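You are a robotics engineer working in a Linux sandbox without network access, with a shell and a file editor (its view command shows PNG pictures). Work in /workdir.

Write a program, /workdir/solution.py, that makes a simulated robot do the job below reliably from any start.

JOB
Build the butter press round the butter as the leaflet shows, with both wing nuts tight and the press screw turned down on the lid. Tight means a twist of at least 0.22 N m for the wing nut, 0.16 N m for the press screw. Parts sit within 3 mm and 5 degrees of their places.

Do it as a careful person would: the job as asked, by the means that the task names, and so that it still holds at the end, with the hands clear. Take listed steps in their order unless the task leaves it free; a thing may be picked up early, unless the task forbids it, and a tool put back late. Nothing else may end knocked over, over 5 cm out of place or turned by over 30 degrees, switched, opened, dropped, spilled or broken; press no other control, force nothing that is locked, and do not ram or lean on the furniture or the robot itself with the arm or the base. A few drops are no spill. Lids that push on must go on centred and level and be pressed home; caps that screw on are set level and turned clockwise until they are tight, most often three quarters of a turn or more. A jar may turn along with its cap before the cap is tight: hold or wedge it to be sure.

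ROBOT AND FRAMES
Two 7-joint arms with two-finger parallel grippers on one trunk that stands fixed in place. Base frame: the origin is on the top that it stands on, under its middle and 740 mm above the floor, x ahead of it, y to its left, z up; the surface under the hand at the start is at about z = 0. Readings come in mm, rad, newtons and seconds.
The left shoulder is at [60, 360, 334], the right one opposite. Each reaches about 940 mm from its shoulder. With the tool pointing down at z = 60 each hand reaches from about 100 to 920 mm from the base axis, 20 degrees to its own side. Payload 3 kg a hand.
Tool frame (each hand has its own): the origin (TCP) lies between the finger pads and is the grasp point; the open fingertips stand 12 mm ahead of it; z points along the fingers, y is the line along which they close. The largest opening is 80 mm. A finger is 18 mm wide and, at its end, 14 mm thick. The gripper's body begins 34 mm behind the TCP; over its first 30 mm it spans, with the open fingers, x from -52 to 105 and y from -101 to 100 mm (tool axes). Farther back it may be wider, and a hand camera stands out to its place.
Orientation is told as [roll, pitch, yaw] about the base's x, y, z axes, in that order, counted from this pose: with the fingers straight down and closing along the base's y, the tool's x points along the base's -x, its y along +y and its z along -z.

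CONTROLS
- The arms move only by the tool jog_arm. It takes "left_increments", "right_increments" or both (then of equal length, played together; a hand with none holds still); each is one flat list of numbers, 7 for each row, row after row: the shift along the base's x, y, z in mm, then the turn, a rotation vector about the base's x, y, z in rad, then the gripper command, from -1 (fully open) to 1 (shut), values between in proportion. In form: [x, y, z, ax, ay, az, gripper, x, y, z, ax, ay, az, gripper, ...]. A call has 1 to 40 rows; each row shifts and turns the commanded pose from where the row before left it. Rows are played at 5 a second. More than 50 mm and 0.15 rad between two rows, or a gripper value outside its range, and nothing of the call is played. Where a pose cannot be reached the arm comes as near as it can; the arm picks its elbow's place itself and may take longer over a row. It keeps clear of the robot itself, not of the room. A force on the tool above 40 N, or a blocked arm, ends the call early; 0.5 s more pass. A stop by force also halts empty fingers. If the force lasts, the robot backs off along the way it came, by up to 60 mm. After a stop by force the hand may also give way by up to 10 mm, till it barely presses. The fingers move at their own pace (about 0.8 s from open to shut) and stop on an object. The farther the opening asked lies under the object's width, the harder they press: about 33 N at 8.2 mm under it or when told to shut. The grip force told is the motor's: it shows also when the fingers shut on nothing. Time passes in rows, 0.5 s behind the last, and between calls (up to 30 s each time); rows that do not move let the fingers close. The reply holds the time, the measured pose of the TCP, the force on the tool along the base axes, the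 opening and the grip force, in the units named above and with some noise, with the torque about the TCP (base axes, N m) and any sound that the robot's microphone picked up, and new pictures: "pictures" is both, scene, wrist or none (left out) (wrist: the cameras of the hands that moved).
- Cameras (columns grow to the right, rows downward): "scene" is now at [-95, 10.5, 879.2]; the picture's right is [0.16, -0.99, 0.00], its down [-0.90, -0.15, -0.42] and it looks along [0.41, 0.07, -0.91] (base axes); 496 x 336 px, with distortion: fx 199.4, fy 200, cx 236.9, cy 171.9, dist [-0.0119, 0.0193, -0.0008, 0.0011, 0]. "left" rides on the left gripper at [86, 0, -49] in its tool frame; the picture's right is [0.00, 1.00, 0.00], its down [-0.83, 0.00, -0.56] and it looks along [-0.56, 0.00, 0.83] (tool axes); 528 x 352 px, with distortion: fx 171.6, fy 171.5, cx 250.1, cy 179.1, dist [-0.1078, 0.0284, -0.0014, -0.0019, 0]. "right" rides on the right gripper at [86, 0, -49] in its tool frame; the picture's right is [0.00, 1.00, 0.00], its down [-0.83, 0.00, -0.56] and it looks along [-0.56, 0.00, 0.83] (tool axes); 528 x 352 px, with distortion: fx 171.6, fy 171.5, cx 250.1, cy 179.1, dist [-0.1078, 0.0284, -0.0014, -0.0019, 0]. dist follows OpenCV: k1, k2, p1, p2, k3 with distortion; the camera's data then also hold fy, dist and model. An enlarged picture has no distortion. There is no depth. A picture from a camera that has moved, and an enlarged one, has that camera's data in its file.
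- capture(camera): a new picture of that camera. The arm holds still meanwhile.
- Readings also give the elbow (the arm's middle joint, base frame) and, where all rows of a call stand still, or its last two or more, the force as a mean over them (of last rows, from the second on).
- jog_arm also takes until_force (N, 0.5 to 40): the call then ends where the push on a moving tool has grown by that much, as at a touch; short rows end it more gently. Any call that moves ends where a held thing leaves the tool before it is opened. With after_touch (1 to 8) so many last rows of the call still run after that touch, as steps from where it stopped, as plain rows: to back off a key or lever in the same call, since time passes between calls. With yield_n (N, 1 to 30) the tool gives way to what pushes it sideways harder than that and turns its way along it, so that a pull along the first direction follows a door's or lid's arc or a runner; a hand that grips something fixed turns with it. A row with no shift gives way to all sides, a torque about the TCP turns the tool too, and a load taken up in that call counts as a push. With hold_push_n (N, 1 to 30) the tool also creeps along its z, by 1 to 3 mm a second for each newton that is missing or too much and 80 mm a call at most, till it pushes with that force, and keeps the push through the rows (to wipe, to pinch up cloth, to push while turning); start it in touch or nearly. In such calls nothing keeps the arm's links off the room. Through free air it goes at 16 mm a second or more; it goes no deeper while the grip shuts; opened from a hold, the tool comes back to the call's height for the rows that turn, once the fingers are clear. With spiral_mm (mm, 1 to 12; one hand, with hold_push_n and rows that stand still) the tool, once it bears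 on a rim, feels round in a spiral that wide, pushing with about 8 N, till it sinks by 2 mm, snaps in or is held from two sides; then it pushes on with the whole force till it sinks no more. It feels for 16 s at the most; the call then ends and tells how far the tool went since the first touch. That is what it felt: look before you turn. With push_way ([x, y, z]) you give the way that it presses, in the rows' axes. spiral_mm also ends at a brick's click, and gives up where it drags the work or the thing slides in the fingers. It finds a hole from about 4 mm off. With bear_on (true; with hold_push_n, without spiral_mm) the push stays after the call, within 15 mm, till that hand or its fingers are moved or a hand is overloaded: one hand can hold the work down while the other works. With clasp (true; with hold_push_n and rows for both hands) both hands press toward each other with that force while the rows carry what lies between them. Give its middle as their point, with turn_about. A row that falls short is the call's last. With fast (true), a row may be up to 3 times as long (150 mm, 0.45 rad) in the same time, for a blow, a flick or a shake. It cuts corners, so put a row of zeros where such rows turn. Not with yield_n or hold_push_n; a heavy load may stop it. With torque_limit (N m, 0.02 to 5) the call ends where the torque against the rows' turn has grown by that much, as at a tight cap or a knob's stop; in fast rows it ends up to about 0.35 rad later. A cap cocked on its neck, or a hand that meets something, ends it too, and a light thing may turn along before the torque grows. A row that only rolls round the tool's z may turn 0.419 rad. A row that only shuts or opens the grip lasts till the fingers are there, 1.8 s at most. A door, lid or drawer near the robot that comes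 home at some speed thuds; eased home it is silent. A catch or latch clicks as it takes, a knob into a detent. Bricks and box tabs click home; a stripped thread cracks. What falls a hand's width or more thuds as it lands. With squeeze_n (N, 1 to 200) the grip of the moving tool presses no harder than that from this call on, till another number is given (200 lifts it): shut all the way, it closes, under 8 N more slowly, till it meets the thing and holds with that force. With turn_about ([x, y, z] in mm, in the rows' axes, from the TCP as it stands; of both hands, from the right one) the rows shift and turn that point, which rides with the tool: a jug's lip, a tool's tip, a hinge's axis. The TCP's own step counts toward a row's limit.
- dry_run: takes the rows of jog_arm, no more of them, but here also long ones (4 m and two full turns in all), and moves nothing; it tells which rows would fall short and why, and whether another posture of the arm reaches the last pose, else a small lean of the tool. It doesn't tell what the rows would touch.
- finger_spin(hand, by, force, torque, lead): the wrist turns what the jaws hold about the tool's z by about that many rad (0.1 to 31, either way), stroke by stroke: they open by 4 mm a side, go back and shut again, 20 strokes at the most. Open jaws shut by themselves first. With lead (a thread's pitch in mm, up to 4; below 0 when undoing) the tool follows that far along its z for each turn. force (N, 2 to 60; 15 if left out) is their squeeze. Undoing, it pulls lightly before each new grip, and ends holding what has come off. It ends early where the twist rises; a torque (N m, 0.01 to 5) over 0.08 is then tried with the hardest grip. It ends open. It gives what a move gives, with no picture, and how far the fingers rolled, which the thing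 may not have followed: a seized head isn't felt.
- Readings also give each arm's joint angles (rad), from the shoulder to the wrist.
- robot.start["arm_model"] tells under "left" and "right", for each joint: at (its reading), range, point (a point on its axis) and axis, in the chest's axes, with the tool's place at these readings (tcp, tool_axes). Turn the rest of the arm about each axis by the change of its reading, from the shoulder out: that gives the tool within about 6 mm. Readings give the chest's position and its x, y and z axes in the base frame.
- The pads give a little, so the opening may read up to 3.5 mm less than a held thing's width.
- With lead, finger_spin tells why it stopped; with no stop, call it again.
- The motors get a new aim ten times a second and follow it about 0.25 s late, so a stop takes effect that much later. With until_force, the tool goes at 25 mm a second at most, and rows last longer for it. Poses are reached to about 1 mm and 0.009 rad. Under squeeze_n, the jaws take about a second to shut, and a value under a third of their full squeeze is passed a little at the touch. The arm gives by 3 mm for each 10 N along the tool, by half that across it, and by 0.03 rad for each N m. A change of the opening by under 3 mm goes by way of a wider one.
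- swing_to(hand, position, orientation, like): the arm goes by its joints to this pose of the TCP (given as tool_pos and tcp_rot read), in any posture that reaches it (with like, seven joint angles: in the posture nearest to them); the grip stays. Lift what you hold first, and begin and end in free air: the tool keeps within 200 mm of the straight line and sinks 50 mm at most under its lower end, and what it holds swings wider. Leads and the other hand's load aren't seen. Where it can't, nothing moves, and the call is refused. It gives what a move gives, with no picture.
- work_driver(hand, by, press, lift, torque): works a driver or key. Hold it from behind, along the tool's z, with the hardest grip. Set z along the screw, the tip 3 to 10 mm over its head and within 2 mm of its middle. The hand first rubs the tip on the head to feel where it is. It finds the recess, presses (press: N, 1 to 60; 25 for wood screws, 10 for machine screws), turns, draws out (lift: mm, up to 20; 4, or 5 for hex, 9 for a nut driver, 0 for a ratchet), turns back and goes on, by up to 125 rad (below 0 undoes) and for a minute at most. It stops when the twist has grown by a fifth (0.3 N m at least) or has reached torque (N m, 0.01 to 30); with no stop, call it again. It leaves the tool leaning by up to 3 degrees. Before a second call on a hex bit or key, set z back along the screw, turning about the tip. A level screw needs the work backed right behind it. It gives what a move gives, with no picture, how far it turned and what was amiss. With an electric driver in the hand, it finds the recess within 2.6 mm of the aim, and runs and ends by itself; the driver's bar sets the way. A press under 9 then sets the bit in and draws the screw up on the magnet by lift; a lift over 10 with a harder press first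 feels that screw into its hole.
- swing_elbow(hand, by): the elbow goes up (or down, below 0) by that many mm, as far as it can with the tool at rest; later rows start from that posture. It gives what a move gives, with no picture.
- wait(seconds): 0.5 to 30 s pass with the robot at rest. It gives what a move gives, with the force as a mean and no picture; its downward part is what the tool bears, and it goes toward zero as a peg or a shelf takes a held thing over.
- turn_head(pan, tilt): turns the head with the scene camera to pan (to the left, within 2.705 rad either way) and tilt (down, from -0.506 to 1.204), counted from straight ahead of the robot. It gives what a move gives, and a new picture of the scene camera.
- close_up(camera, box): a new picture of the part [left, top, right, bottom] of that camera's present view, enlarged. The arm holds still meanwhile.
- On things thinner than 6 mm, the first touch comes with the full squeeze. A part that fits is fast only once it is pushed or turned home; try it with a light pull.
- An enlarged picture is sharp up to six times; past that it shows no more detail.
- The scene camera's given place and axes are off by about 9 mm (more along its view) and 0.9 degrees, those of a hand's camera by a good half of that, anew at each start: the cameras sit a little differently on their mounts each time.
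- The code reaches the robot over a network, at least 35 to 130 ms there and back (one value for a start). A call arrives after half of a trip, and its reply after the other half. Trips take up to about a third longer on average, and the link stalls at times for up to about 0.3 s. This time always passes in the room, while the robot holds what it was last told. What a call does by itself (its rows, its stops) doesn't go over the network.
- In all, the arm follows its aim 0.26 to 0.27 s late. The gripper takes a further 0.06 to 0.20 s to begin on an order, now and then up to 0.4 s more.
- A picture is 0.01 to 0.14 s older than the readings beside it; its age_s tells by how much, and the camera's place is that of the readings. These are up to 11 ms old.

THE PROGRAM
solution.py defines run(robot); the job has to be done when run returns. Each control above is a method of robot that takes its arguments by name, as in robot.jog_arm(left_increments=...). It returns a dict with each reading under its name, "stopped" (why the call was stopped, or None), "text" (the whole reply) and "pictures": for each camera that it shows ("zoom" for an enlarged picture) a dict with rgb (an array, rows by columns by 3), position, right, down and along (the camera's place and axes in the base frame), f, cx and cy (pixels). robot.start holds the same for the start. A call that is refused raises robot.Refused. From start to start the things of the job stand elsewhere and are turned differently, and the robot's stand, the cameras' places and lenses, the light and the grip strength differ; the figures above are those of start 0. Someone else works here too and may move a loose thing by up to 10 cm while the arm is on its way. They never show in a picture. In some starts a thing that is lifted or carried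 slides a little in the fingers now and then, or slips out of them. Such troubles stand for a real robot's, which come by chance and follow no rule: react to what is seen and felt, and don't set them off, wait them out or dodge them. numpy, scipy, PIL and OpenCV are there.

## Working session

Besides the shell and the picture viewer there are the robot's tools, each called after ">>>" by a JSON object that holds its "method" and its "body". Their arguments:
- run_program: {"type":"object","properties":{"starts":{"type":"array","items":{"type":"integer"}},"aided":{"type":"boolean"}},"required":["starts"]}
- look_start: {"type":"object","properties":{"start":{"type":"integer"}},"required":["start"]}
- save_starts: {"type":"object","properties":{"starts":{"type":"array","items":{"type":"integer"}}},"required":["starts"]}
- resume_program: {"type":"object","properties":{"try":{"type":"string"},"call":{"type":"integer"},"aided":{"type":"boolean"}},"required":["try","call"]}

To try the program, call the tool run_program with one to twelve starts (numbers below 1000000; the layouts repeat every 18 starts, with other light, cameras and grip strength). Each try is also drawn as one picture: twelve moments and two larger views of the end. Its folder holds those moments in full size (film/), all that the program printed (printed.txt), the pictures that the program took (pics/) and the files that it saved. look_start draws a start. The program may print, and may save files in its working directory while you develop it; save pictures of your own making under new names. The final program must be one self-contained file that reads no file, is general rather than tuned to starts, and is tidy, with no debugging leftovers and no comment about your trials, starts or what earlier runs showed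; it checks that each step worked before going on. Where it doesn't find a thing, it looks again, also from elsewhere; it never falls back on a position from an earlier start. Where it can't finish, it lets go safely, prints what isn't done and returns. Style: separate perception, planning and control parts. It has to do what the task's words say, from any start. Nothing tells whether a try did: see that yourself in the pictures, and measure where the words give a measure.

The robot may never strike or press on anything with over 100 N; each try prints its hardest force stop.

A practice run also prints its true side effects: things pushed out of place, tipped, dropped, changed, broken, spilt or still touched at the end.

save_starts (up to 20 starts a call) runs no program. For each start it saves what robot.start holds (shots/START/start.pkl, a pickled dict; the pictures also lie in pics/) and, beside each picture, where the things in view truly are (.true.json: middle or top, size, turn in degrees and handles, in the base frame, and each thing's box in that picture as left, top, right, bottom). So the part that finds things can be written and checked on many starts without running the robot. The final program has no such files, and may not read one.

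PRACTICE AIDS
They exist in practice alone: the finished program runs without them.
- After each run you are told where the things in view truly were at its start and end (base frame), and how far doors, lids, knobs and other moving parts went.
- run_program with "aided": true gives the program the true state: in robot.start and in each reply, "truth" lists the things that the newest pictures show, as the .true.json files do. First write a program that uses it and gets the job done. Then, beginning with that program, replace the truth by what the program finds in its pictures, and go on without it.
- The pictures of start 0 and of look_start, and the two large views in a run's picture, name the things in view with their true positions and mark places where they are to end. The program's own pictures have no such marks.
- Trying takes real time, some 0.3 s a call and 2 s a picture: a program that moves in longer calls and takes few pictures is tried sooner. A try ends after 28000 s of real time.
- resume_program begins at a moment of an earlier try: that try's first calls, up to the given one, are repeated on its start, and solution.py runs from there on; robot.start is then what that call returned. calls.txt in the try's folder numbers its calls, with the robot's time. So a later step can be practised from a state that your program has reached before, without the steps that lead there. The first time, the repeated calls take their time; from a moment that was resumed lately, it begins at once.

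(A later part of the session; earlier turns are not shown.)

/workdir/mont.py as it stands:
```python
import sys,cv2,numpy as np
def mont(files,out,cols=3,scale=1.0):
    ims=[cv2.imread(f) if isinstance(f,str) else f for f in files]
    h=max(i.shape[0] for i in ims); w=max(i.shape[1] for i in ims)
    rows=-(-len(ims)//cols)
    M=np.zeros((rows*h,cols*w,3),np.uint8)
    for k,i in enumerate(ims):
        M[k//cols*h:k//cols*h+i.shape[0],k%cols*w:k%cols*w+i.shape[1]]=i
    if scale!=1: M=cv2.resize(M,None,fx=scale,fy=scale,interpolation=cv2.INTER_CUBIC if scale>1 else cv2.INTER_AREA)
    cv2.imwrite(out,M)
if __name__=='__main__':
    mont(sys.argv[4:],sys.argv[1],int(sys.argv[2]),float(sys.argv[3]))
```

```bash
cd /workdir && ls -la runs/*/views.pkl | awk '{print $5/1e6, $9}' | tail -30 | tr '\n' ' '; echo; ls -la tmp/*.pkl | awk '{print $5/1e6,$9}'; cat drops.py | head -40; cat vv.py dv.py; for r in runs/03[23]*; do grep -h -A1 "   press 0\.[0-4]" $r/log.txt | grep -E "press 0|sight|verify" | awk '{printf "%s ", ($3=="press"? $4 : $3 substr($0,index($0,"<"),6))}'; echo " $r"; done
```

```text
7.32677 runs/029_start14/views.pkl 13.6688 runs/030_start110/views.pkl 39.391 runs/030_start114/views.pkl 21.6478 runs/030_start119/views.pkl 14.7999 runs/030_start120/views.pkl 11.8349 runs/030_start122/views.pkl 11.8355 runs/030_start123/views.pkl 39.5239 runs/030_start124/views.pkl 31.7909 runs/030_start125/views.pkl 39.1464 runs/031_start1/views.pkl 39.138 runs/031_start13/views.pkl 33.4853 runs/031_start3/views.pkl 33.483 runs/031_start5/views.pkl 36.3121 runs/031_start8/views.pkl 39.1353 runs/031_start9/views.pkl 31.9888 runs/032_start110/views.pkl 7.50109 runs/032_start111/views.pkl 6.93557 runs/032_start113/views.pkl 6.93649 runs/032_start114/views.pkl 8.06645 runs/032_start115/views.pkl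 8.06645 runs/032_start119/views.pkl 28.4557 runs/032_start120/views.pkl 8.06569 runs/032_start122/views.pkl 33.6798 runs/032_start123/views.pkl 8.06747 runs/032_start124/views.pkl 35.3768 runs/033_start110/views.pkl 38.7687 runs/033_start111/views.pkl 33.125 runs/033_start114/views.pkl 33.1175 runs/033_start120/views.pkl 36.5152 runs/033_start124/views.pkl 
0.000918 tmp/P.pkl
0.000943 tmp/PL.pkl
0.048336 tmp/h1.pkl
0.051329 tmp/h2.pkl
0.142575 tmp/scene1.pkl
0.142226 tmp/scene12.pkl
0.141877 tmp/scene13.pkl
0.141877 tmp/scene16.pkl
0.141877 tmp/scene17.pkl
0.141528 tmp/scene2.pkl
0.141528 tmp/scene3.pkl
0.141868 tmp/scene4.pkl
0.141528 tmp/scene5.pkl
0.142924 tmp/scene6.pkl
0.142226 tmp/scene7.pkl
0.142226 tmp/scene8.pkl
from dv import *
import glob,re
def drop_cases(pattern='031_*'):
    out=[]
    for d in sorted(glob.glob('/workdir/runs/'+pattern)):
        shots,recs=load(d+'/views.pkl')
        for l in open(d+'/log.txt'):
            if ' DROP ' in l:
                name=l.split()[3]; br=[np.array(x.split(),float) for x in re.findall(r'\[([^\]]*)\]',l)]
                rest=l.rsplit(']',1)[1].split(); nums=[int(x[1:]) for x in rest[2:]]
                rec=[r for r in recs if r[0]=='DROP' and r[1]==nums[0]][0]
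                views=[View(shots[n]['pic'],Thing('m',None,shots[n]['mount']),[Thing('f',visible_hand(shots[n]['width']),shots[n]['pose'])]) for n in nums]
                scene=rec[2][:-1]
                for t in scene:
                    if t.kind: t.kind=KINDS[t.name]; t.shape=t.kind.shape
                out.append(dict(id=d.split('start')[1]+':'+str(nums[0]),name=name,at=br[0],centre=br[2],yaw=float(rest[0]),tilt=float(rest[1]),views=views,scene=scene))
    return out
def crop(v,p,r,size=260):
    c=v.project(np.array(p,float)); h=r*v.focal/norm(v.eye-p)
    M=np.array([[size/2/h,0,size/2-c[0]*size/2/h],[0,size/2/h,size/2-c[1]*size/2/h]])
    return cv2.warpAffine(((v.image[...,::-1]/255).clip(0,1)**.75*255).astype(np.uint8),M,(size,size),flags=cv2.INTER_CUBIC),M
from dv import *
import sys,glob
def views_of(run):
    d=sorted(glob.glob(f'/workdir/runs/{run}*'))[0]; return load(d+'/views.pkl')
def mk(shots,n,mount=None):
    s=shots[n]; m=Thing('m',None,s['mount'] if mount is None else mount)
    return View(s['pic'],m,[Thing('f',visible_hand(s['width']),s['pose'])])
if __name__=='__main__':
    shots,views=views_of(sys.argv[1]); ims=[]
    for a in sys.argv[2:]:
        n=int(a.rstrip('r')); rec=[v for v in views if v[1]==n]
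        v=mk(shots,n,rec[-1][4] if rec else None)
        if a.endswith('r') or not rec: ims.append(cv2.resize(np.ascontiguousarray(((shots[n]['pic']['rgb'][...,::-1]/255.)**.7*255).astype(np.uint8)),None,fx=1.5,fy=1.5,interpolation=cv2.INTER_CUBIC)); continue
        scene=rec[-1][2]; th=[t for t in scene if any(np.allclose(t.pose,x.pose) for x in rec[-1][3])]
        v.image=(v.image/255)**.7*255
        ims.append(draw(v,th,scene,1.5))
    mont(ims,'tmp/a.png',2 if len(ims)>1 else 1)
from lib import *
import pickle,time
from mont import mont
NAMES={'press board':'board','pattern plate':'plate','butter block':'butter','long mould side':'side','short mould end':'end','brass clamp':'clamp','pressing lid':'lid','crossbar':'crossbar','wing nut':'nut','press screw':'screw','grooved block':'rack','holding block':'block','butter dish':'dish'}
def pose_of(p):
    T=shift(*p[0]); T[:3,:3]=p[1]; return T
def view_of(s,mounts,w=80):
    return View(s['pic'],mounts[s['hand']],[Thing('f',finger_shape(w),pose_of(s['pose']))])
def truth_things(T):
    out=[]
    for t in T:
        if t['name'] in NAMES:
            n=NAMES[t['name']];k=KINDS[n]; out.append(Thing(n,k.shape,shift(*t['centre'][:2],k.foot)@turn(z=np.radians(t['yaw'])),k))
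    return out
def draw(view,things,scene=None,s=2):
    im=np.ascontiguousarray(cv2.resize(view.image[...,::-1].clip(0,255).astype(np.uint8),None,fx=s,fy=s,interpolation=cv2.INTER_CUBIC))
    for m in match_edges([view],things,things if scene is None else scene,0):
        g,a=m.errors(1.3*m.blur)
        for u,b in zip(m.pixels,a): cv2.circle(im,tuple(int(v) for v in ((u+.5)*s-.5)*16),16,(0,255,0) if b>.4 else (0,0,255),-1,cv2.LINE_AA,4)
    return im
def err(t,T):
    c=[x for x in T if x.name==t.name]
    if not c: return np.zeros(3)
    x=min(c,key=lambda x:norm(x.pose[:2,3]-t.pose[:2,3])); p=t.kind.period
    return np.r_[t.pose[:2,3]-x.pose[:2,3], np.degrees((heading(t.pose)-heading(x.pose)+p/2)%p-p/2) if p else 0]

def state(path):
    job,n=load('/workdir/runs/'+path)
    for h in job.hands: h.arm.neighbour=h.arm.points[0]*[1,-1,1]
    for t in job.things:
        if t.kind: t.kind=KINDS[t.name]; t.shape=t.kind.shape
    return job
 runs/032_start110
 runs/032_start111
 runs/032_start113
 runs/032_start114
 runs/032_start115
 runs/032_start119
 runs/032_start120
 runs/032_start122
 runs/032_start123
 runs/032_start124
 runs/033_start104
 runs/033_start110
 runs/033_start111
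 runs/033_start113
 runs/033_start114
 runs/033_start115
0.32 0.34 0.32 0.31 0.43 sight<clamp  runs/033_start119
 runs/033_start120
 runs/033_start122
 runs/033_start124
```

```bash
cd /workdir && for r in 122 124 115 104 113; do echo == $r; grep -B6 -m2 "TROUBLE the crossbar is not" runs/033_start$r/log.txt | grep -v -E "dry|suspect|still|CHECK|detect" | cut -c1-200; done
```

```text
== 122
  73  161.3 verify 0.79 [0.12 0.19 0.56](-6 -11 -0) v73 <plate [301.7 49.4 22.6] 108.7 err [0.55 -0.56 0.56] -0.3 t0> <board [301.5 49.2 0.00] 108.7 err [0.53 -0.80 -0.00] -0.3 t0>
  76  173.7 plan crossbar right drag 6.0 [0.00 0.00 32.0] 0.00 0.86 [452.1 -47.6] 
  78  176.6 close look 0.79 [-0.09 0.04] <crossbar [470.0 -11.5 0.00] 93.1 err [-0.00 -0.53 -1.00] 0.1 t0> v78
  82  185.3 dragged [0.82 1.51 -0.10](3 -5 0) [-0.40 0.60 4.9] 24.4
  87  190.4 close look 0.37 [4.2 2.14] <crossbar [457.2 -43.9 0.00] 115.1 err [0.16 0.09 -1.00] 16.1 t0> v87
  87  190.4 TROUBLE the crossbar is not where it was [[450.8 -45.9 101.3]]
--
 114  239.1 locate 0.45 0.85 <crossbar [457.7 -43.9 -0.09] -81.5 err [0.71 0.09 -1.09] -0.5 t0> [-0.00 -0.00 1.00] v108 v111 v114
 116  254.9 plan crossbar right drag 9.6 [0.00 0.00 32.0] 0.00 0.90 [448.7 -7.9] 
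 118  257.8 close look 0.81 [-0.55 -0.10] <crossbar [457.2 -44.0 0.00] -81.5 err [0.16 -0.01 -1.00] -0.5 t0> v118
 120  262.8 TROUBLE the crossbar is not where it was [[456.9 -44.4 23.9]]
== 124
  70  157.4 verify 0.79 [-0.28 -0.16 2.51](-7 -5 -7) v70 <plate [283.3 48.3 24.5] 114.9 err [0.22 -0.64 2.51] -0.1 t0> <board [283.5 48.5 0.00] 115.3 err [0.54 -0.54 0.00] 0.3 t0>
  77  179.8 plan crossbar left drag 3.3 [0.00 0.00 32.0] 0.00 0.68 [439.0 92.5] 
  79  182.6 close look 0.79 [-0.48 0.35] <crossbar [456.5 20.9 0.00] 90.7 err [0.49 0.88 -1.00] -0.3 t0> v79
  83  192.4 dragged [0.14 -0.80 -0.00](-1 -3 -5) [-1.00 -1.50 6.3] 25.5
  88  197.5 close look 0.43 [-1.19 0.94] <crossbar [437.9 92.7 0.00] 113.5 err [0.91 1.67 -1.00] 4.5 t0> v88
  88  197.5 TROUBLE the crossbar is not where it was [[439.5 92.6 102.2]]
== 115
  72  164.8 verify 0.82 [0.45 -0.18 1.08](-1 3 -1) v72 <plate [338.4 31.4 23.1] -90.8 err [0.44 -0.54 1.08] -0.8 t0> <board [338.0 31.6 0.00] 89.2 err [-0.04 -1.38 -0.00] -0.8 t0>
  79  187.9 plan crossbar left drag 12.1 [0.00 0.00 32.0] 0.00 0.81 [457.3 132.8] 
  81  190.7 close look 0.82 [0.02 1.71] <crossbar [475.3 35.5 0.00] 85.3 err [0.31 0.48 -1.00] -0.7 t0> v81
  85  201.2 dragged [-0.95 0.93 -0.50](2 -0 -1) [0.10 0.20 2.00] 24.8
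  89  205.6 close look 0.35 [2.95 -0.57] <crossbar [459.3 133.1 -0.00] 75.7 err [0.29 0.12 -1.00] -17.3 t0> v89
  89  205.6 TROUBLE the crossbar is not where it was [[457.8 133.2 101.4]]
== 104
  71  157.3 verify 0.82 [-0.23 0.69 0.05](5 12 4) v71 <plate [299.9 49.5 22.0] 108.7 err [-0.04 -0.53 0.05] -0.3 t0> <board [300.1 48.8 0.00] 108.5 err [-0.92 -1.18 -0.00] -0.5 t0>
  74  169.8 plan crossbar right drag 5.6 [0.00 0.00 32.0] 0.00 0.85 [451.3 -49.3] 
  76  172.7 close look 0.76 [-0.46 1.13] <crossbar [468.8 -12.2 0.00] 92.9 err [-1.16 -0.15 -1.00] -0.1 t0> v76
  80  181.5 dragged [0.77 1.85 -0.20](2 -4 -2) [-0.30 2.70 5.0] 24.1
  85  187.0 close look 0.31 [4.1 1.90] <crossbar [456.2 -45.5 0.00] 115.0 err [-0.80 -0.54 -1.00] 17.0 t0> v85
  85  187.0 TROUBLE the crossbar is not where it was [[451.3 -48.0 102.6]]
--
 114  253.0 plan crossbar right drag 10.3 [0.00 0.00 32.0] 0.00 0.90 [447.4 -9.9] 
 116  255.9 close look 0.78 [-0.09 0.29] <crossbar [456.3 -45.6 0.00] 97.4 err [-0.70 -0.61 -1.00] -0.6 t0> v116
 120  264.6 stop stopped in row 13 (right hand): the force on the tool passed its limit at 40 N (the readings are from after the stop); the commanded pose is now the measured one [449.2 -17.4 32.5] [-
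 120  264.6 dragged [1.67 -6.6 0.00](4 -3 -61) [-0.50 -0.50 0.90] 24.6
 125  269.5 close look 0.35 [0.16 -1.25] <crossbar [449.2 -17.8 -0.00] 120.7 err [-0.79 -0.77 -1.00] 21.7 t0> v125
 125  269.5 TROUBLE the crossbar is not where it was [[448.8 -17.1 103.5]]
== 113
  54  118.1 verify 0.74 [0.03 -0.07 0.23](-20 7 -3) v54 <plate [309.6 48.8 22.2] 104.3 err [0.64 -0.99 0.23] -0.7 t0> <board [309.5 48.9 0.00] 104.5 err [0.54 -0.10 0.00] -0.5 t0>
  57  131.4 plan crossbar left drag 1.48 [0.00 0.00 32.0] 0.00 0.72 [444.3 179.0] 
  59  134.3 close look 0.71 [-0.01 0.47] <crossbar [462.3 98.4 0.00] 97.2 err [0.28 0.42 -1.00] 0.2 t0> v59
  63  144.3 dragged [1.74 -0.12 -0.40](1 -2 4) [0.00 0.40 5.4] 25.3
  68  149.3 close look 0.40 [-1.04 0.18] <crossbar [445.0 179.0 -0.00] 120.1 err [-0.01 1.02 -1.00] 5.1 t0> v68
  68  149.3 TROUBLE the crossbar is not where it was [[446.1 179.8 101.9]]
```

```bash
cd /workdir && ls && wc -l src/* && ls runs | tail -15
```

```text
allplan
ba1.py
ba2.py
ba3.py
ba4.py
build.py
dev.py
dev_reach.py
drops.py
dv.py
e1.py
e2.py
e3.py
e4.py
ed.py
kin.py
lg
lib.py
mont.py
ov
pics
py
reg.py
runs
scenes.py
shots
solution.py
src
start0
t1.py
t10.py
t11.py
t12.py
t13.py
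t14.py
t15.py
t16.py
t17.py
t18.py
t2.py
t3.py
t4.py
t5.py
t6.py
t7.py
t8.py
t9.py
tl.py
tl2
tl2.py
tl3.py
tmp
tp
tp.py
vis0.py
vv.py
x1.py
x10.py
x2.py
x3.py
x4.py
x5.py
x6.py
x7.py
x8.py
x9.py
xlib.py
   249 src/a_geometry.py
   191 src/b_kit.py
   485 src/c_perception.py
   688 src/d_planning.py
   201 src/e_control.py
   506 src/f_job.py
  2320 total
032_start119
032_start120
032_start122
032_start123
032_start124
033_start104
033_start110
033_start111
033_start113
033_start114
033_start115
033_start119
033_start120
033_start122
033_start124
```

```bash
cd /workdir && cat src/f_job.py
```

```text
# ======================================================================================
# The job
# ======================================================================================

MOUNT_PLAY = np.array([5, 5, 10, 0.012, 0.012, 0.012])      # how far a camera may sit from its stated pose
PRESS_PLAY = np.array([3, 3, 0.3, 0.002, 0.002, 0.03])
SEATED_PLAY = np.array([3, 3, 3, 0.05, 0.05, 0.05])
MIDDLE = 336, 60                                            # of the table
VANTAGES = (0, 0), (-80, 50), (60, -50), (-80, -70)         # shifts of the views over it, for a second look
# The distances, headings and pitches from which a hand may look at a lost part.
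INSPECTION = [(430, 0, 0.596)] + [(460, yaw, 0.03) for yaw in (1.2, -1.2, 0, 2.2, -2.2, 0.6, -0.6)]
# Where, beside its seat, a part that catches is tried.
SEARCH = [(0, 0), (0, 0), (1.2, 0), (-1.2, 0), (0, 1.2), (0, -1.2), (1.3, 1.3), (-1.3, -1.3), (1.3, -1.3), (-1.3, 1.3),
          (2.4, 0), (-2.4, 0)]


class Workplace:
    """Keeps track of the things on the table, and takes the hands' cameras to where they see them."""

    def __init__(self, robot):
        self.hands = self.left, self.right = Hand(robot, "left"), Hand(robot, "right")
        self.press = None       # the board with all that is built on it
        self.built = []         # those parts, in the board's frame
        self.things = []        # all else on the table
        self.lost = {}          # the parts that may lie anyhow, and the poses in which they were last seen
        self.open_seats = {name: list(step.seats) for name, step in STEPS.items()}

    @property
    def scene(self):
        return [self.press, TRUNK, WALL] + self.things

    @property
    def pieces(self):
        """The press as separate things."""
        board = Thing("board", KINDS["board"].shape, self.press.pose, KINDS["board"])
        return [board] + [part.at(self.press.pose @ part.pose) for part in self.built]

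    def parts(self, step):
        parts = [thing for thing in self.things if thing.name == step.name]
        if not parts:
            raise Trouble(f"the {step.name} was not found")
        return parts

    def missing(self, name, found):
        return len(self.open_seats.get(name, [name])) - sum(thing.name == name for thing in found)

    def lose(self, part):
        self.things = [thing for thing in self.things if thing is not part]
        self.lost[part.name] = part.pose

    def book(self, part, seat):
        """Counts a part as built in."""
        self.things.remove(part)
        self.built.append(part.at(seat))
        self.press.shape = self.press.shape.joined(part.shape, seat)
        seats = self.open_seats[part.name]
        del seats[int(np.argmin([norm((other - seat)[:3, 3]) for other in seats]))]

    def take_turn(self, hand):
        for other in self.hands:
            if other is not hand:
                other.retire()

    def overview(self, hand, x, y):
        """A view from high above a point of the table."""
        self.take_turn(hand)
        hand.swing(camera_over(np.array([x + 64, y, 0]), 440, 0, 0.596, hand.camera))
        hand.set_opening(80)
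        return hand.look([(x + a, y + b, 0) for a in span(240) for b in span(340)])

    def inspect(self, point, radius):
        """Up to three views of a point's surroundings, from far apart."""
        hand, views = self.left if point[1] > 40 else self.right, []
        self.take_turn(hand)
        for distance, yaw, pitch in INSPECTION:
            pose = camera_over(point, distance, hand.sign * yaw, pitch, hand.camera)
            wanted = len(views) < 3 and all(norm((pose @ hand.camera)[:3, 3] - view.eye) > 200 for view in views)
            if wanted and hand.arm.leeway(pose, pose) > 0 and hand.arm.posture(pose).room > 0 and hand.swing(pose):
                hand.set_opening(80)
                views.append(hand.look(point + list(itertools.product(span(radius), span(radius), (-20, 40)))))
        return views

    def calibrate(self):
        """Finds the board, and from views round it how the two cameras really sit."""
        views, self.press = [], None
        for hand in self.hands:
            hand.mount.pose = shift()
            if hand.pose[0, 3] > 0:
                hand.go(hand.front)
        for hand in self.hands:
            views.append(self.overview(hand, *MIDDLE))
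            self.press = self.press or detect([PlanView(views[-1])], "board", [], least=0.3)
            if not self.press:
                raise Trouble("the board was not found")
            middle = apply(self.press.pose, [0, 0, 40])
            for yaw, pitch in (-1.4, 0.45), (0.3, 0.05):
                hand.go(camera_over(middle, 300, hand.sign * yaw, pitch, hand.camera))
                views.append(hand.look(apply(self.press.pose, self.press.shape.corners())))
        loose = {self.press: ON_TABLE, self.left.mount: MOUNT_PLAY, self.right.mount: MOUNT_PLAY}
        fit(views, [self.press], loose, [self.press], 12)
        scores = [agreement([view], self.press, []) for view in views]
        note('calibrated', scores, [difference(shift(), hand.mount.pose) for hand in self.hands], self.press)  # DEBUG
        if min(scores) < 0.5:
            raise Trouble("the views of the board do not agree")

    def find_press(self, plan):
        if settle([plan.view], self.press, self.scene) < 0.5:
            board = detect([plan], "board", [], least=0.25)
            if not board:
                raise Trouble("the press was not found")
            turns = round(wrap(heading(self.press.pose) - heading(board.pose)) / np.pi)
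            self.press.pose = board.pose @ turn(z=turns * np.pi)
            note('press moved', settle([plan.view], self.press, []), self.press)  # DEBUG

    def check_press(self, view):
        before = self.press.pose
        fit([view], [self.press], {self.press: PRESS_PLAY}, self.scene)
        score = agreement([view], self.press, self.scene)
        if score < .6: note('  press', score, view, self.press)  # DEBUG
        self.press.pose = levelled(self.press.pose, 0) if score > 0.35 else before
        if score <= 0.35:
            raise Trouble("the press is not where it was")

    def search(self, plans, name, found):
        """Looks closely wherever a missing part may lie, till it is seen; else None."""
        scene, standing, last = self.pieces + found[1:], detect(plans, name, found), self.lost.get(name, shift(*MIDDLE))
        hints = [last] + [self.press.pose @ seat for seat in self.open_seats[name]] + ([standing.pose] if standing else [])
        points = [pose[:3, 3] for pose in hints[-1:] if standing] + suspects(plans, name, scene, last[:3, 3])[:4]
        seen = []
        for x, y, _ in points + [last[:3, 3]]:
            on_press = (np.abs(apply(inverse(self.press.pose), [x, y, 0])[:2]) < (130, 70)).all()
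            point = np.array([x, y, 75 if on_press else 20])
            if all(norm(point - other) > 35 for other in seen):
                seen.append(point)
                views = self.inspect(point, np.ptp(KINDS[name].shape.corners(), axis=0).max() / 2 + 50)
                part = len(views) > 1 and locate(views, name, scene, point, hints)
                if part:
                    return part
        return None

    def take_stock(self, x, y):
        """Lists anew all that is on the table, from views over and beside a point."""
        plans = [PlanView(self.overview(hand, x, y + aside))
                 for hand, aside in ((self.right, 0), (self.right, -300), (self.left, 300))]
        self.find_press(plans[0])
        found, moved = [self.press] + [leaflet for plan in plans for leaflet in plan.leaflets()], {}
        for thing in [thing for thing in self.things if thing.kind]:
            if not is_upright(thing.pose):
                self.lose(thing)
            elif still_there(plans, thing, self.scene):
                found.append(thing)
            else:
                moved[thing.name] = thing.pose
        for name in list(KINDS)[1:]:
            for _ in range(0 if name in self.lost else self.missing(name, found)):
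                thing = detect(plans, name, found)
                note('found' if not self.things else 'refound', name, thing)  # DEBUG
                found += [thing] if thing else []
        self.lost = {**moved, **self.lost}
        for name in STEPS:
            for _ in range(self.missing(name, found)):
                found += filter(None, [self.search(plans, name, found)])
        self.lost = {name: pose for name, pose in self.lost.items() if name in STEPS and self.missing(name, found)}
        self.things = found[1:] + [box for plan in plans for box in plan.clutter(found + [ARM_FEET])]

    def survey(self):
        """Looks over the table, and while a part is missing, again from elsewhere."""
        for vantage in VANTAGES:
            self.take_stock(*np.add(MIDDLE, vantage))
            if not any(self.missing(name, self.things) for name in STEPS):
                return

    def look_closely(self, hand, part, reach=5):
        view, before = hand.look(part.surroundings(15 + reach)), part.pose
        score = settle([view], part, self.scene, reach)
        note('close look', score, difference(before, part.pose)[:2], part, view)  # DEBUG
        if score < part.kind.faintest - 0.1 * is_stray(part):
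            part.pose = before
            raise Trouble(f"the {part.name} is not where it was")
        if norm(difference(before, part.pose)[3:]) > 0.5:
            raise Trouble(f"the {part.name} is turned")


class Job(Workplace):
    """Works through the leaflet."""

    def __init__(self, robot):
        super().__init__(robot)
        self.plan = None        # the plan that is being carried out
        self.blocked = set()    # the postures that the robot did not reach

    def planner(self, step):
        return Planner(step, self.open_seats[step.name], self.hands, self.scene)

    # ---- Taking and carrying ----

    def get_ready(self, searches):
        """The first plan that the robot finds within its reach, with the hand swung to its beginning; or None."""
        for plans in searches:
            refused = set()
            for plan in (plan for plan in plans if plan.posture not in refused | self.blocked):
                self.take_turn(plan.hand)
                if plan.hand.swing(plan.route.poses[0]) and plan.hand.can_follow(plan.route):
                    note('plan', plan.part.name, plan.hand.side, 'pinch' * plan.grip.slants + ('fit' if plan.step else 'drag' if plan.grip.drags else 'carry'), plan.cost, plan.grasp[:3, 3], lean(plan.part.pose @ plan.grasp), plan.route.room, plan.goal[:2, 3], plan.goal[2, :3] if plan.grip.slants else '')  # DEBUG
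                    self.plan = plan
                    return plan
                refused.add(plan.posture)
                note('  no', plan.part.name, plan.hand.side, plan.cost, plan.grasp[:3, 3], lean(plan.grasp), plan.route.room)  # DEBUG
                if len(refused) > 5:
                    break
        return None

    def approach(self, plan):
        """Brings the open fingers near the part, after a close look at it."""
        hand, part, grip = plan.hand, plan.part, plan.grip
        hand.opening = grip.opening
        hand.go_by(*hand.arm.way_down(part.pose @ plan.grasp, grip.backed(part.pose @ plan.grasp))[:2])
        self.look_closely(hand, part)
        hand.go_by(grip.backed(part.pose @ plan.grasp))
        plan.origin = part.pose

    def take(self, plan):
        hand, part = plan.hand, plan.part
        self.approach(plan)
        if hand.touch(part.pose @ plan.grasp, 5) and norm((hand.pose - part.pose @ plan.grasp)[:3, 3]) > 2.5:
            note('met', difference(part.pose @ plan.grasp, hand.pose), hand.force)  # DEBUG
            raise Trouble(f"the fingers met something beside the {part.name}")
        hand.set_opening(0, squeeze_n=STEPS[part.name].squeeze)
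        note('gripped', hand.width, difference(hand.pose, part.pose @ plan.grasp)[:3])  # DEBUG
        if not -4.5 < hand.width - plan.grip.width < 2.5:
            raise Trouble(f"the fingers did not get the {part.name}")
        plan.held = inverse(hand.pose) @ part.pose
        plan.held[1, 3] = inverse(plan.grasp)[1, 3]

    def carry(self, plan):
        """Lifts the held part, and brings it over its goal."""
        hand = plan.hand
        hand.ease(raised(hand.aim, plan.grip.depth))
        hand.travel(path(hand.aim, plan.crossing[0]) + plan.crossing[1:])
        if not plan.holds:
            raise Dropped("the part slipped out of the fingers")

    def release(self, plan, opening=0):
        hand, plan.held = plan.hand, None
        hand.set_opening(max(opening, hand.width + RELEASE_GAP, plan.grip.width + RELEASE_GAP))
        hand.ease(plan.grip.backed(hand.aim))
        hand.go_by(hand.arm.outward(raised(hand.aim, 40)))

    def set_down(self, plan, goal, height):
        """Lowers the held part from so high above a goal till it rests, and lets it go."""
        hand, place = plan.hand, goal @ inverse(plan.held)
        hand.go(raised(place, height))
        if hand.touch(raised(place, -8), 4, row=2.5) and (hand.pose - place)[2, 3] > 3:
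            hand.touch(raised(place, -8), 6, row=2)
        note('set down', difference(goal, plan.hand.pose @ plan.held))  # DEBUG
        plan.part.pose = goal
        self.release(plan)

    def drag(self, plan):
        """Sets the fingertips on the part, or round a boss on it, and slides it over the mat."""
        hand, part, grip = plan.hand, plan.part, plan.grip
        self.approach(plan)
        if not hand.touch(raised(part.pose @ plan.grasp, -8), 2, row=2):
            raise Trouble(f"the {part.name} is not where it was")
        if grip.gap:
            hand.set_opening(grip.width - 3)
        held = inverse(hand.pose) @ part.pose
        hand.bear(path(hand.aim, plan.goal @ inverse(held), row=(5, 0.04), eased=False), 5)
        note('dragged', difference(plan.goal, hand.pose @ held), hand.force, hand.width)  # DEBUG
        part.pose = shift(*(hand.pose @ held - plan.goal)[:2, 3]) @ plan.goal
        hand.set_opening(grip.opening)
        hand.ease(grip.backed(hand.aim))
        hand.go_by(hand.arm.outward(raised(hand.aim, LOOK_HEIGHT - grip.depth)))

    def move_aside(self, plan):
        """Drags, carries or turns a part to where it is easier to take, and sees how it has come to rest."""
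        if plan.grip.drags:
            self.drag(plan)
        else:
            self.take(plan)
            self.carry(plan)
            self.set_down(plan, plan.goal, plan.hover)
        if plan.grip in STEPS[plan.part.name].aside:
            self.look_closely(plan.hand, plan.part, reach=10)
            self.plan = None
        else:
            self.lose(plan.part)
            self.plan = None
            self.survey()

    def clear_crossbar(self):
        """Takes the crossbar from behind the board while it can be had, if the mould will be in the hand's way."""
        step, later = STEPS["crossbar"], [Thing("mould", MOULD, self.press.pose)]
        for _ in range(4):
            planner, bar = self.planner(step), self.parts(step)[0]
            if not is_stray(bar) and next(planner.within(self.scene + later).fittings([bar], EASY), None):
                return
            plan = self.get_ready([planner.detours(bar, later), planner.detours(bar)]
                                  + [planner.rescues(bar), planner.tugs(bar)] * is_stray(bar))
            if not plan:
                return
            self.move_aside(plan)

    # ---- Fitting ----

    def sight(self, plan, seat, gripped, margin):
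        """Measures the held part and the press in one picture."""
        hand, part = plan.hand, plan.part
        part.pose = hand.pose @ gripped
        view = hand.look(np.vstack([part.surroundings(8), part.at(self.press.pose @ seat).surroundings(8),
                                    apply(self.press.pose, [(x, y, TOP) for x in span(80) for y in span(45)])]))
        before = self.press.pose  # DEBUG
        self.check_press(view)
        score = fit_held(view, part, self.scene, hand.pose, margin)
        note('sight', score, difference(before, self.press.pose)[:2], difference(gripped, inverse(hand.pose) @ part.pose), view, part)  # DEBUG
        plan.held = inverse(hand.pose) @ part.pose
        slide = plan.held @ inverse(gripped)
        slid = abs(slide[2, 3]) + 40 * abs(rotation_vector(slide)[1])
        if score < part.kind.faintest or slid > (2 if plan.step.edge_on else 11):
            raise Trouble(f"the {part.name} has shifted in the fingers")

    def push_home(self, step, hand, home):
        """Lowers the held part from above its seat; tells whether it got there."""
        hand.go(raised(home, step.entry + 5))
        if step.entry > step.lead_in and hand.touch(raised(home, step.lead_in + 3), 4):
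            note('insert early', difference(home, hand.pose), hand.force)  # DEBUG
            return False
        if not hand.touch(raised(home, step.lead_in - 5), step.push, row=1.5):
            hand.touch(raised(home, -6), step.push, row=3)
        if step.thread + 1.2 < (hand.pose - home)[2, 3] < step.lead_in - 1:
            hand.touch(raised(home, -6), 1.5 * step.push, row=1.5)
        note('insert', difference(home, hand.pose), hand.force, hand.torque)  # DEBUG
        return (hand.pose - home)[2, 3] < step.thread + 1.8

    def insert(self, plan, seat):
        """Tries the part on its seat, and if it catches, a little beside it."""
        hand, step, gripped = plan.hand, plan.step, plan.held
        for offset, margin in zip(SEARCH, itertools.cycle([0.11, 0.04])):
            self.sight(plan, seat, gripped, margin)
            home = self.press.pose @ shift(*offset) @ seat @ inverse(plan.held)
            if self.push_home(step, hand, home):
                plan.part.pose = raised(self.press.pose @ seat, (hand.pose - home)[2, 3])
                return
            hand.ease(raised(home, plan.hover))
        raise Trouble(f"the {step.name} does not go in")

    def tighten(self, plan, seat):
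        """Turns a threaded part down, half a turn to each grip, till it holds its torque."""
        hand, step, part, plan.held = plan.hand, plan.step, plan.part, None     # its thread bears it now
        home = self.press.pose @ seat
        axis, gap = home[:3, 3], (part.pose - home)[2, 3]
        for _ in range(int(2 * (step.thread + 5) / step.pitch) + 4):
            start, brisk = hand.pose, lean(hand.aim) < 0.02 and gap > 1 + step.pitch
            tight = hand.twist(axis, step.pitch / 2 + 0.4, step.torque, 0.3 if brisk else 0.1)
            gap += (hand.pose - start)[2, 3]
            part.pose = raised(home, gap) @ turn(z=hand_heading(hand.pose) - hand_heading(start))
            note('turn', tight, gap, hand.force, hand.torque[2], hand.width)  # DEBUG
            if tight:
                return
            hand.set_opening(TURNING_OPENING)
            end = turn_about(axis, -np.pi) @ raised(home @ plan.grasp, max(gap, 1))
            hand.travel(path(hand.aim, end) + stroke(end, axis, np.pi, row=0.4))
            hand.set_opening(0)
            if hand.width < plan.grip.width - 5:
                raise Dropped(f"the {step.name} came off")
        raise Trouble(f"the {step.name} does not get tight")

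    def verify(self, hand, part, seat):
        view = hand.look(self.press.surroundings(0))
        self.check_press(view)
        part.pose = self.press.pose @ seat
        fit([view], [part], {part: SEATED_PLAY}, self.scene)
        score, error = agreement([view], part, self.scene), difference(self.press.pose @ seat, part.pose)
        note('verify', score, error, view, part, self.press)  # DEBUG
        if score < part.kind.faintest - 0.1 or norm(error[:2]) > 3 or abs(error[2]) > 5:
            raise Trouble(f"the {part.name} is not seen in its place")

    def build_in(self, plan, set_on):
        """Brings a part to its seat, unless it is set on already, and tightens it if it has a thread."""
        step, part, seat = plan.step, plan.part, inverse(self.press.pose) @ plan.goal
        self.take(plan)
        if not set_on:
            self.carry(plan)
            self.insert(plan, seat)
        if plan.grip.slants:        # a slanting hand cannot turn it
            self.release(plan)
        else:
            if step.thread:
                self.tighten(plan, seat)
                seat = shift(*seat[:3, 3]) @ turn(z=heading(part.pose) - heading(self.press.pose))
            self.release(plan, TURNING_OPENING if step.thread else 0)
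            self.verify(plan.hand, part, seat)
            self.book(part, seat)
        self.plan = None

    def fit_part(self, step):
        """Fits the next part of a step. One that has fallen over or is hard to take is first stood up or moved."""
        count = len(self.built)
        for moves in range(8):
            planner, parts = self.planner(step), self.parts(step)
            seated = [part for part in parts if planner.seat_of(part) is not None]
            if seated and not step.thread:
                self.book(seated[0], inverse(self.press.pose) @ planner.seat_of(seated[0]))
            else:
                plan = self.get_ready(planner.searches(parts, patient=moves < 3))
                if not plan:
                    raise Trouble(f"no hand can bring the {step.name} to its place")
                self.build_in(plan, plan.part in seated) if plan.step else self.move_aside(plan)
            if len(self.built) > count:
                return
        raise Trouble(f"the {step.name} stays hard to take")

    # ---- After trouble ----

    def park(self, plan):
        """Sets a held part down on a free spot."""
        parking = next(self.planner(STEPS[plan.part.name]).parkings(plan), None)
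        if not parking:
            raise Trouble("there is no free spot")
        note('park', parking.cost, parking.goal[:2, 3])  # DEBUG
        plan.hand.travel(path(plan.hand.aim, parking.crossing[0]) + parking.crossing[1:])
        self.set_down(plan, parking.goal, parking.hover)

    def put_back(self, plan):
        """Takes a held part back along the way that it came."""
        hand, way = plan.hand, plan.crossing
        nearest = int(np.argmin([norm(difference(hand.aim, pose) * [1, 1, 0.3, 100, 100, 100]) for pose in way]))
        hand.ease(raised(hand.aim, max((way[nearest] - hand.aim)[2, 3], 1)))
        hand.travel(path(hand.aim, way[nearest]) + way[nearest::-1])
        self.set_down(plan, plan.origin, plan.grip.depth)

    def lower(self, plan):
        """Sets a held part down on whatever is under it."""
        plan.hand.touch(raised(plan.hand.aim, -plan.part.at(plan.hand.aim @ plan.held).bottom() - 5), 4)
        plan.part.pose = plan.hand.pose @ plan.held
        self.release(plan)

    def back_off(self, doubtful):
        """Sets a held part down and frees the fingers. A part that was touched, or is doubtful, counts as lost."""
        plan, self.plan = self.plan, None
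        if not plan:
            return
        for way_out in [self.park] * (plan.posture not in self.blocked) + [self.put_back, self.lower]:
            if plan.holds:
                with contextlib.suppress(Trouble):
                    way_out(plan)
        hand = plan.hand
        if plan.held is not None:
            plan.part.pose = hand.pose @ plan.held
        if doubtful or plan.origin is not None:
            self.lose(plan.part)
        if hand.opening < hand.width + 2:
            hand.set_opening(hand.width + RELEASE_GAP)
        hand.play(path(hand.aim, plan.grip.backed(hand.aim), row=(8, 0.1)))

    def persist(self, action, *arguments):
        """Tries an action, and after trouble again with a fresh look over the table."""
        troubles = []
        while True:
            try:
                if troubles and self.things:
                    self.back_off(doubtful=len(troubles) > 1)
                    self.survey()
                return action(*arguments)
            except Trouble as trouble:
                print(f"Trouble: {trouble}.")
                note('TROUBLE', str(trouble), [h.pose[:3, 3] for h in self.hands if h.pose[0, 3] > 0])  # DEBUG
                troubles.append(str(trouble))
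                if isinstance(trouble, Blocked) and self.plan:
                    self.blocked.add(self.plan.posture)
                if troubles.count(troubles[-1]) > 4 or len(troubles) > 12:
                    raise

    # ---- From start to end ----

    def work(self):
        if not self.things:
            self.persist(self.calibrate)
            self.persist(self.survey)
        for step in STEPS.values():
            if step.name == "butter" and self.open_seats["butter"]:
                self.persist(self.clear_crossbar)
            while self.open_seats[step.name]:
                checkpoint(self)  # DEBUG
                self.persist(self.fit_part, step)

    def leave(self):
        """Lets go of all, and takes the hands away."""
        with contextlib.suppress(Trouble):
            self.back_off(doubtful=False)
        for hand in self.hands:
            with contextlib.suppress(Trouble):
                hand.retire()


def run(robot):
    job = Job(robot)
    try:
        job.work()
        print("The press is built, and the nuts and the screw are tight.")
    except (Trouble, robot.Refused) as trouble:
        left = ", ".join(name for name, seats in job.open_seats.items() for _ in seats)
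        print(f"Not finished, because {trouble}. Not fitted: {left}.")
    job.leave()
```

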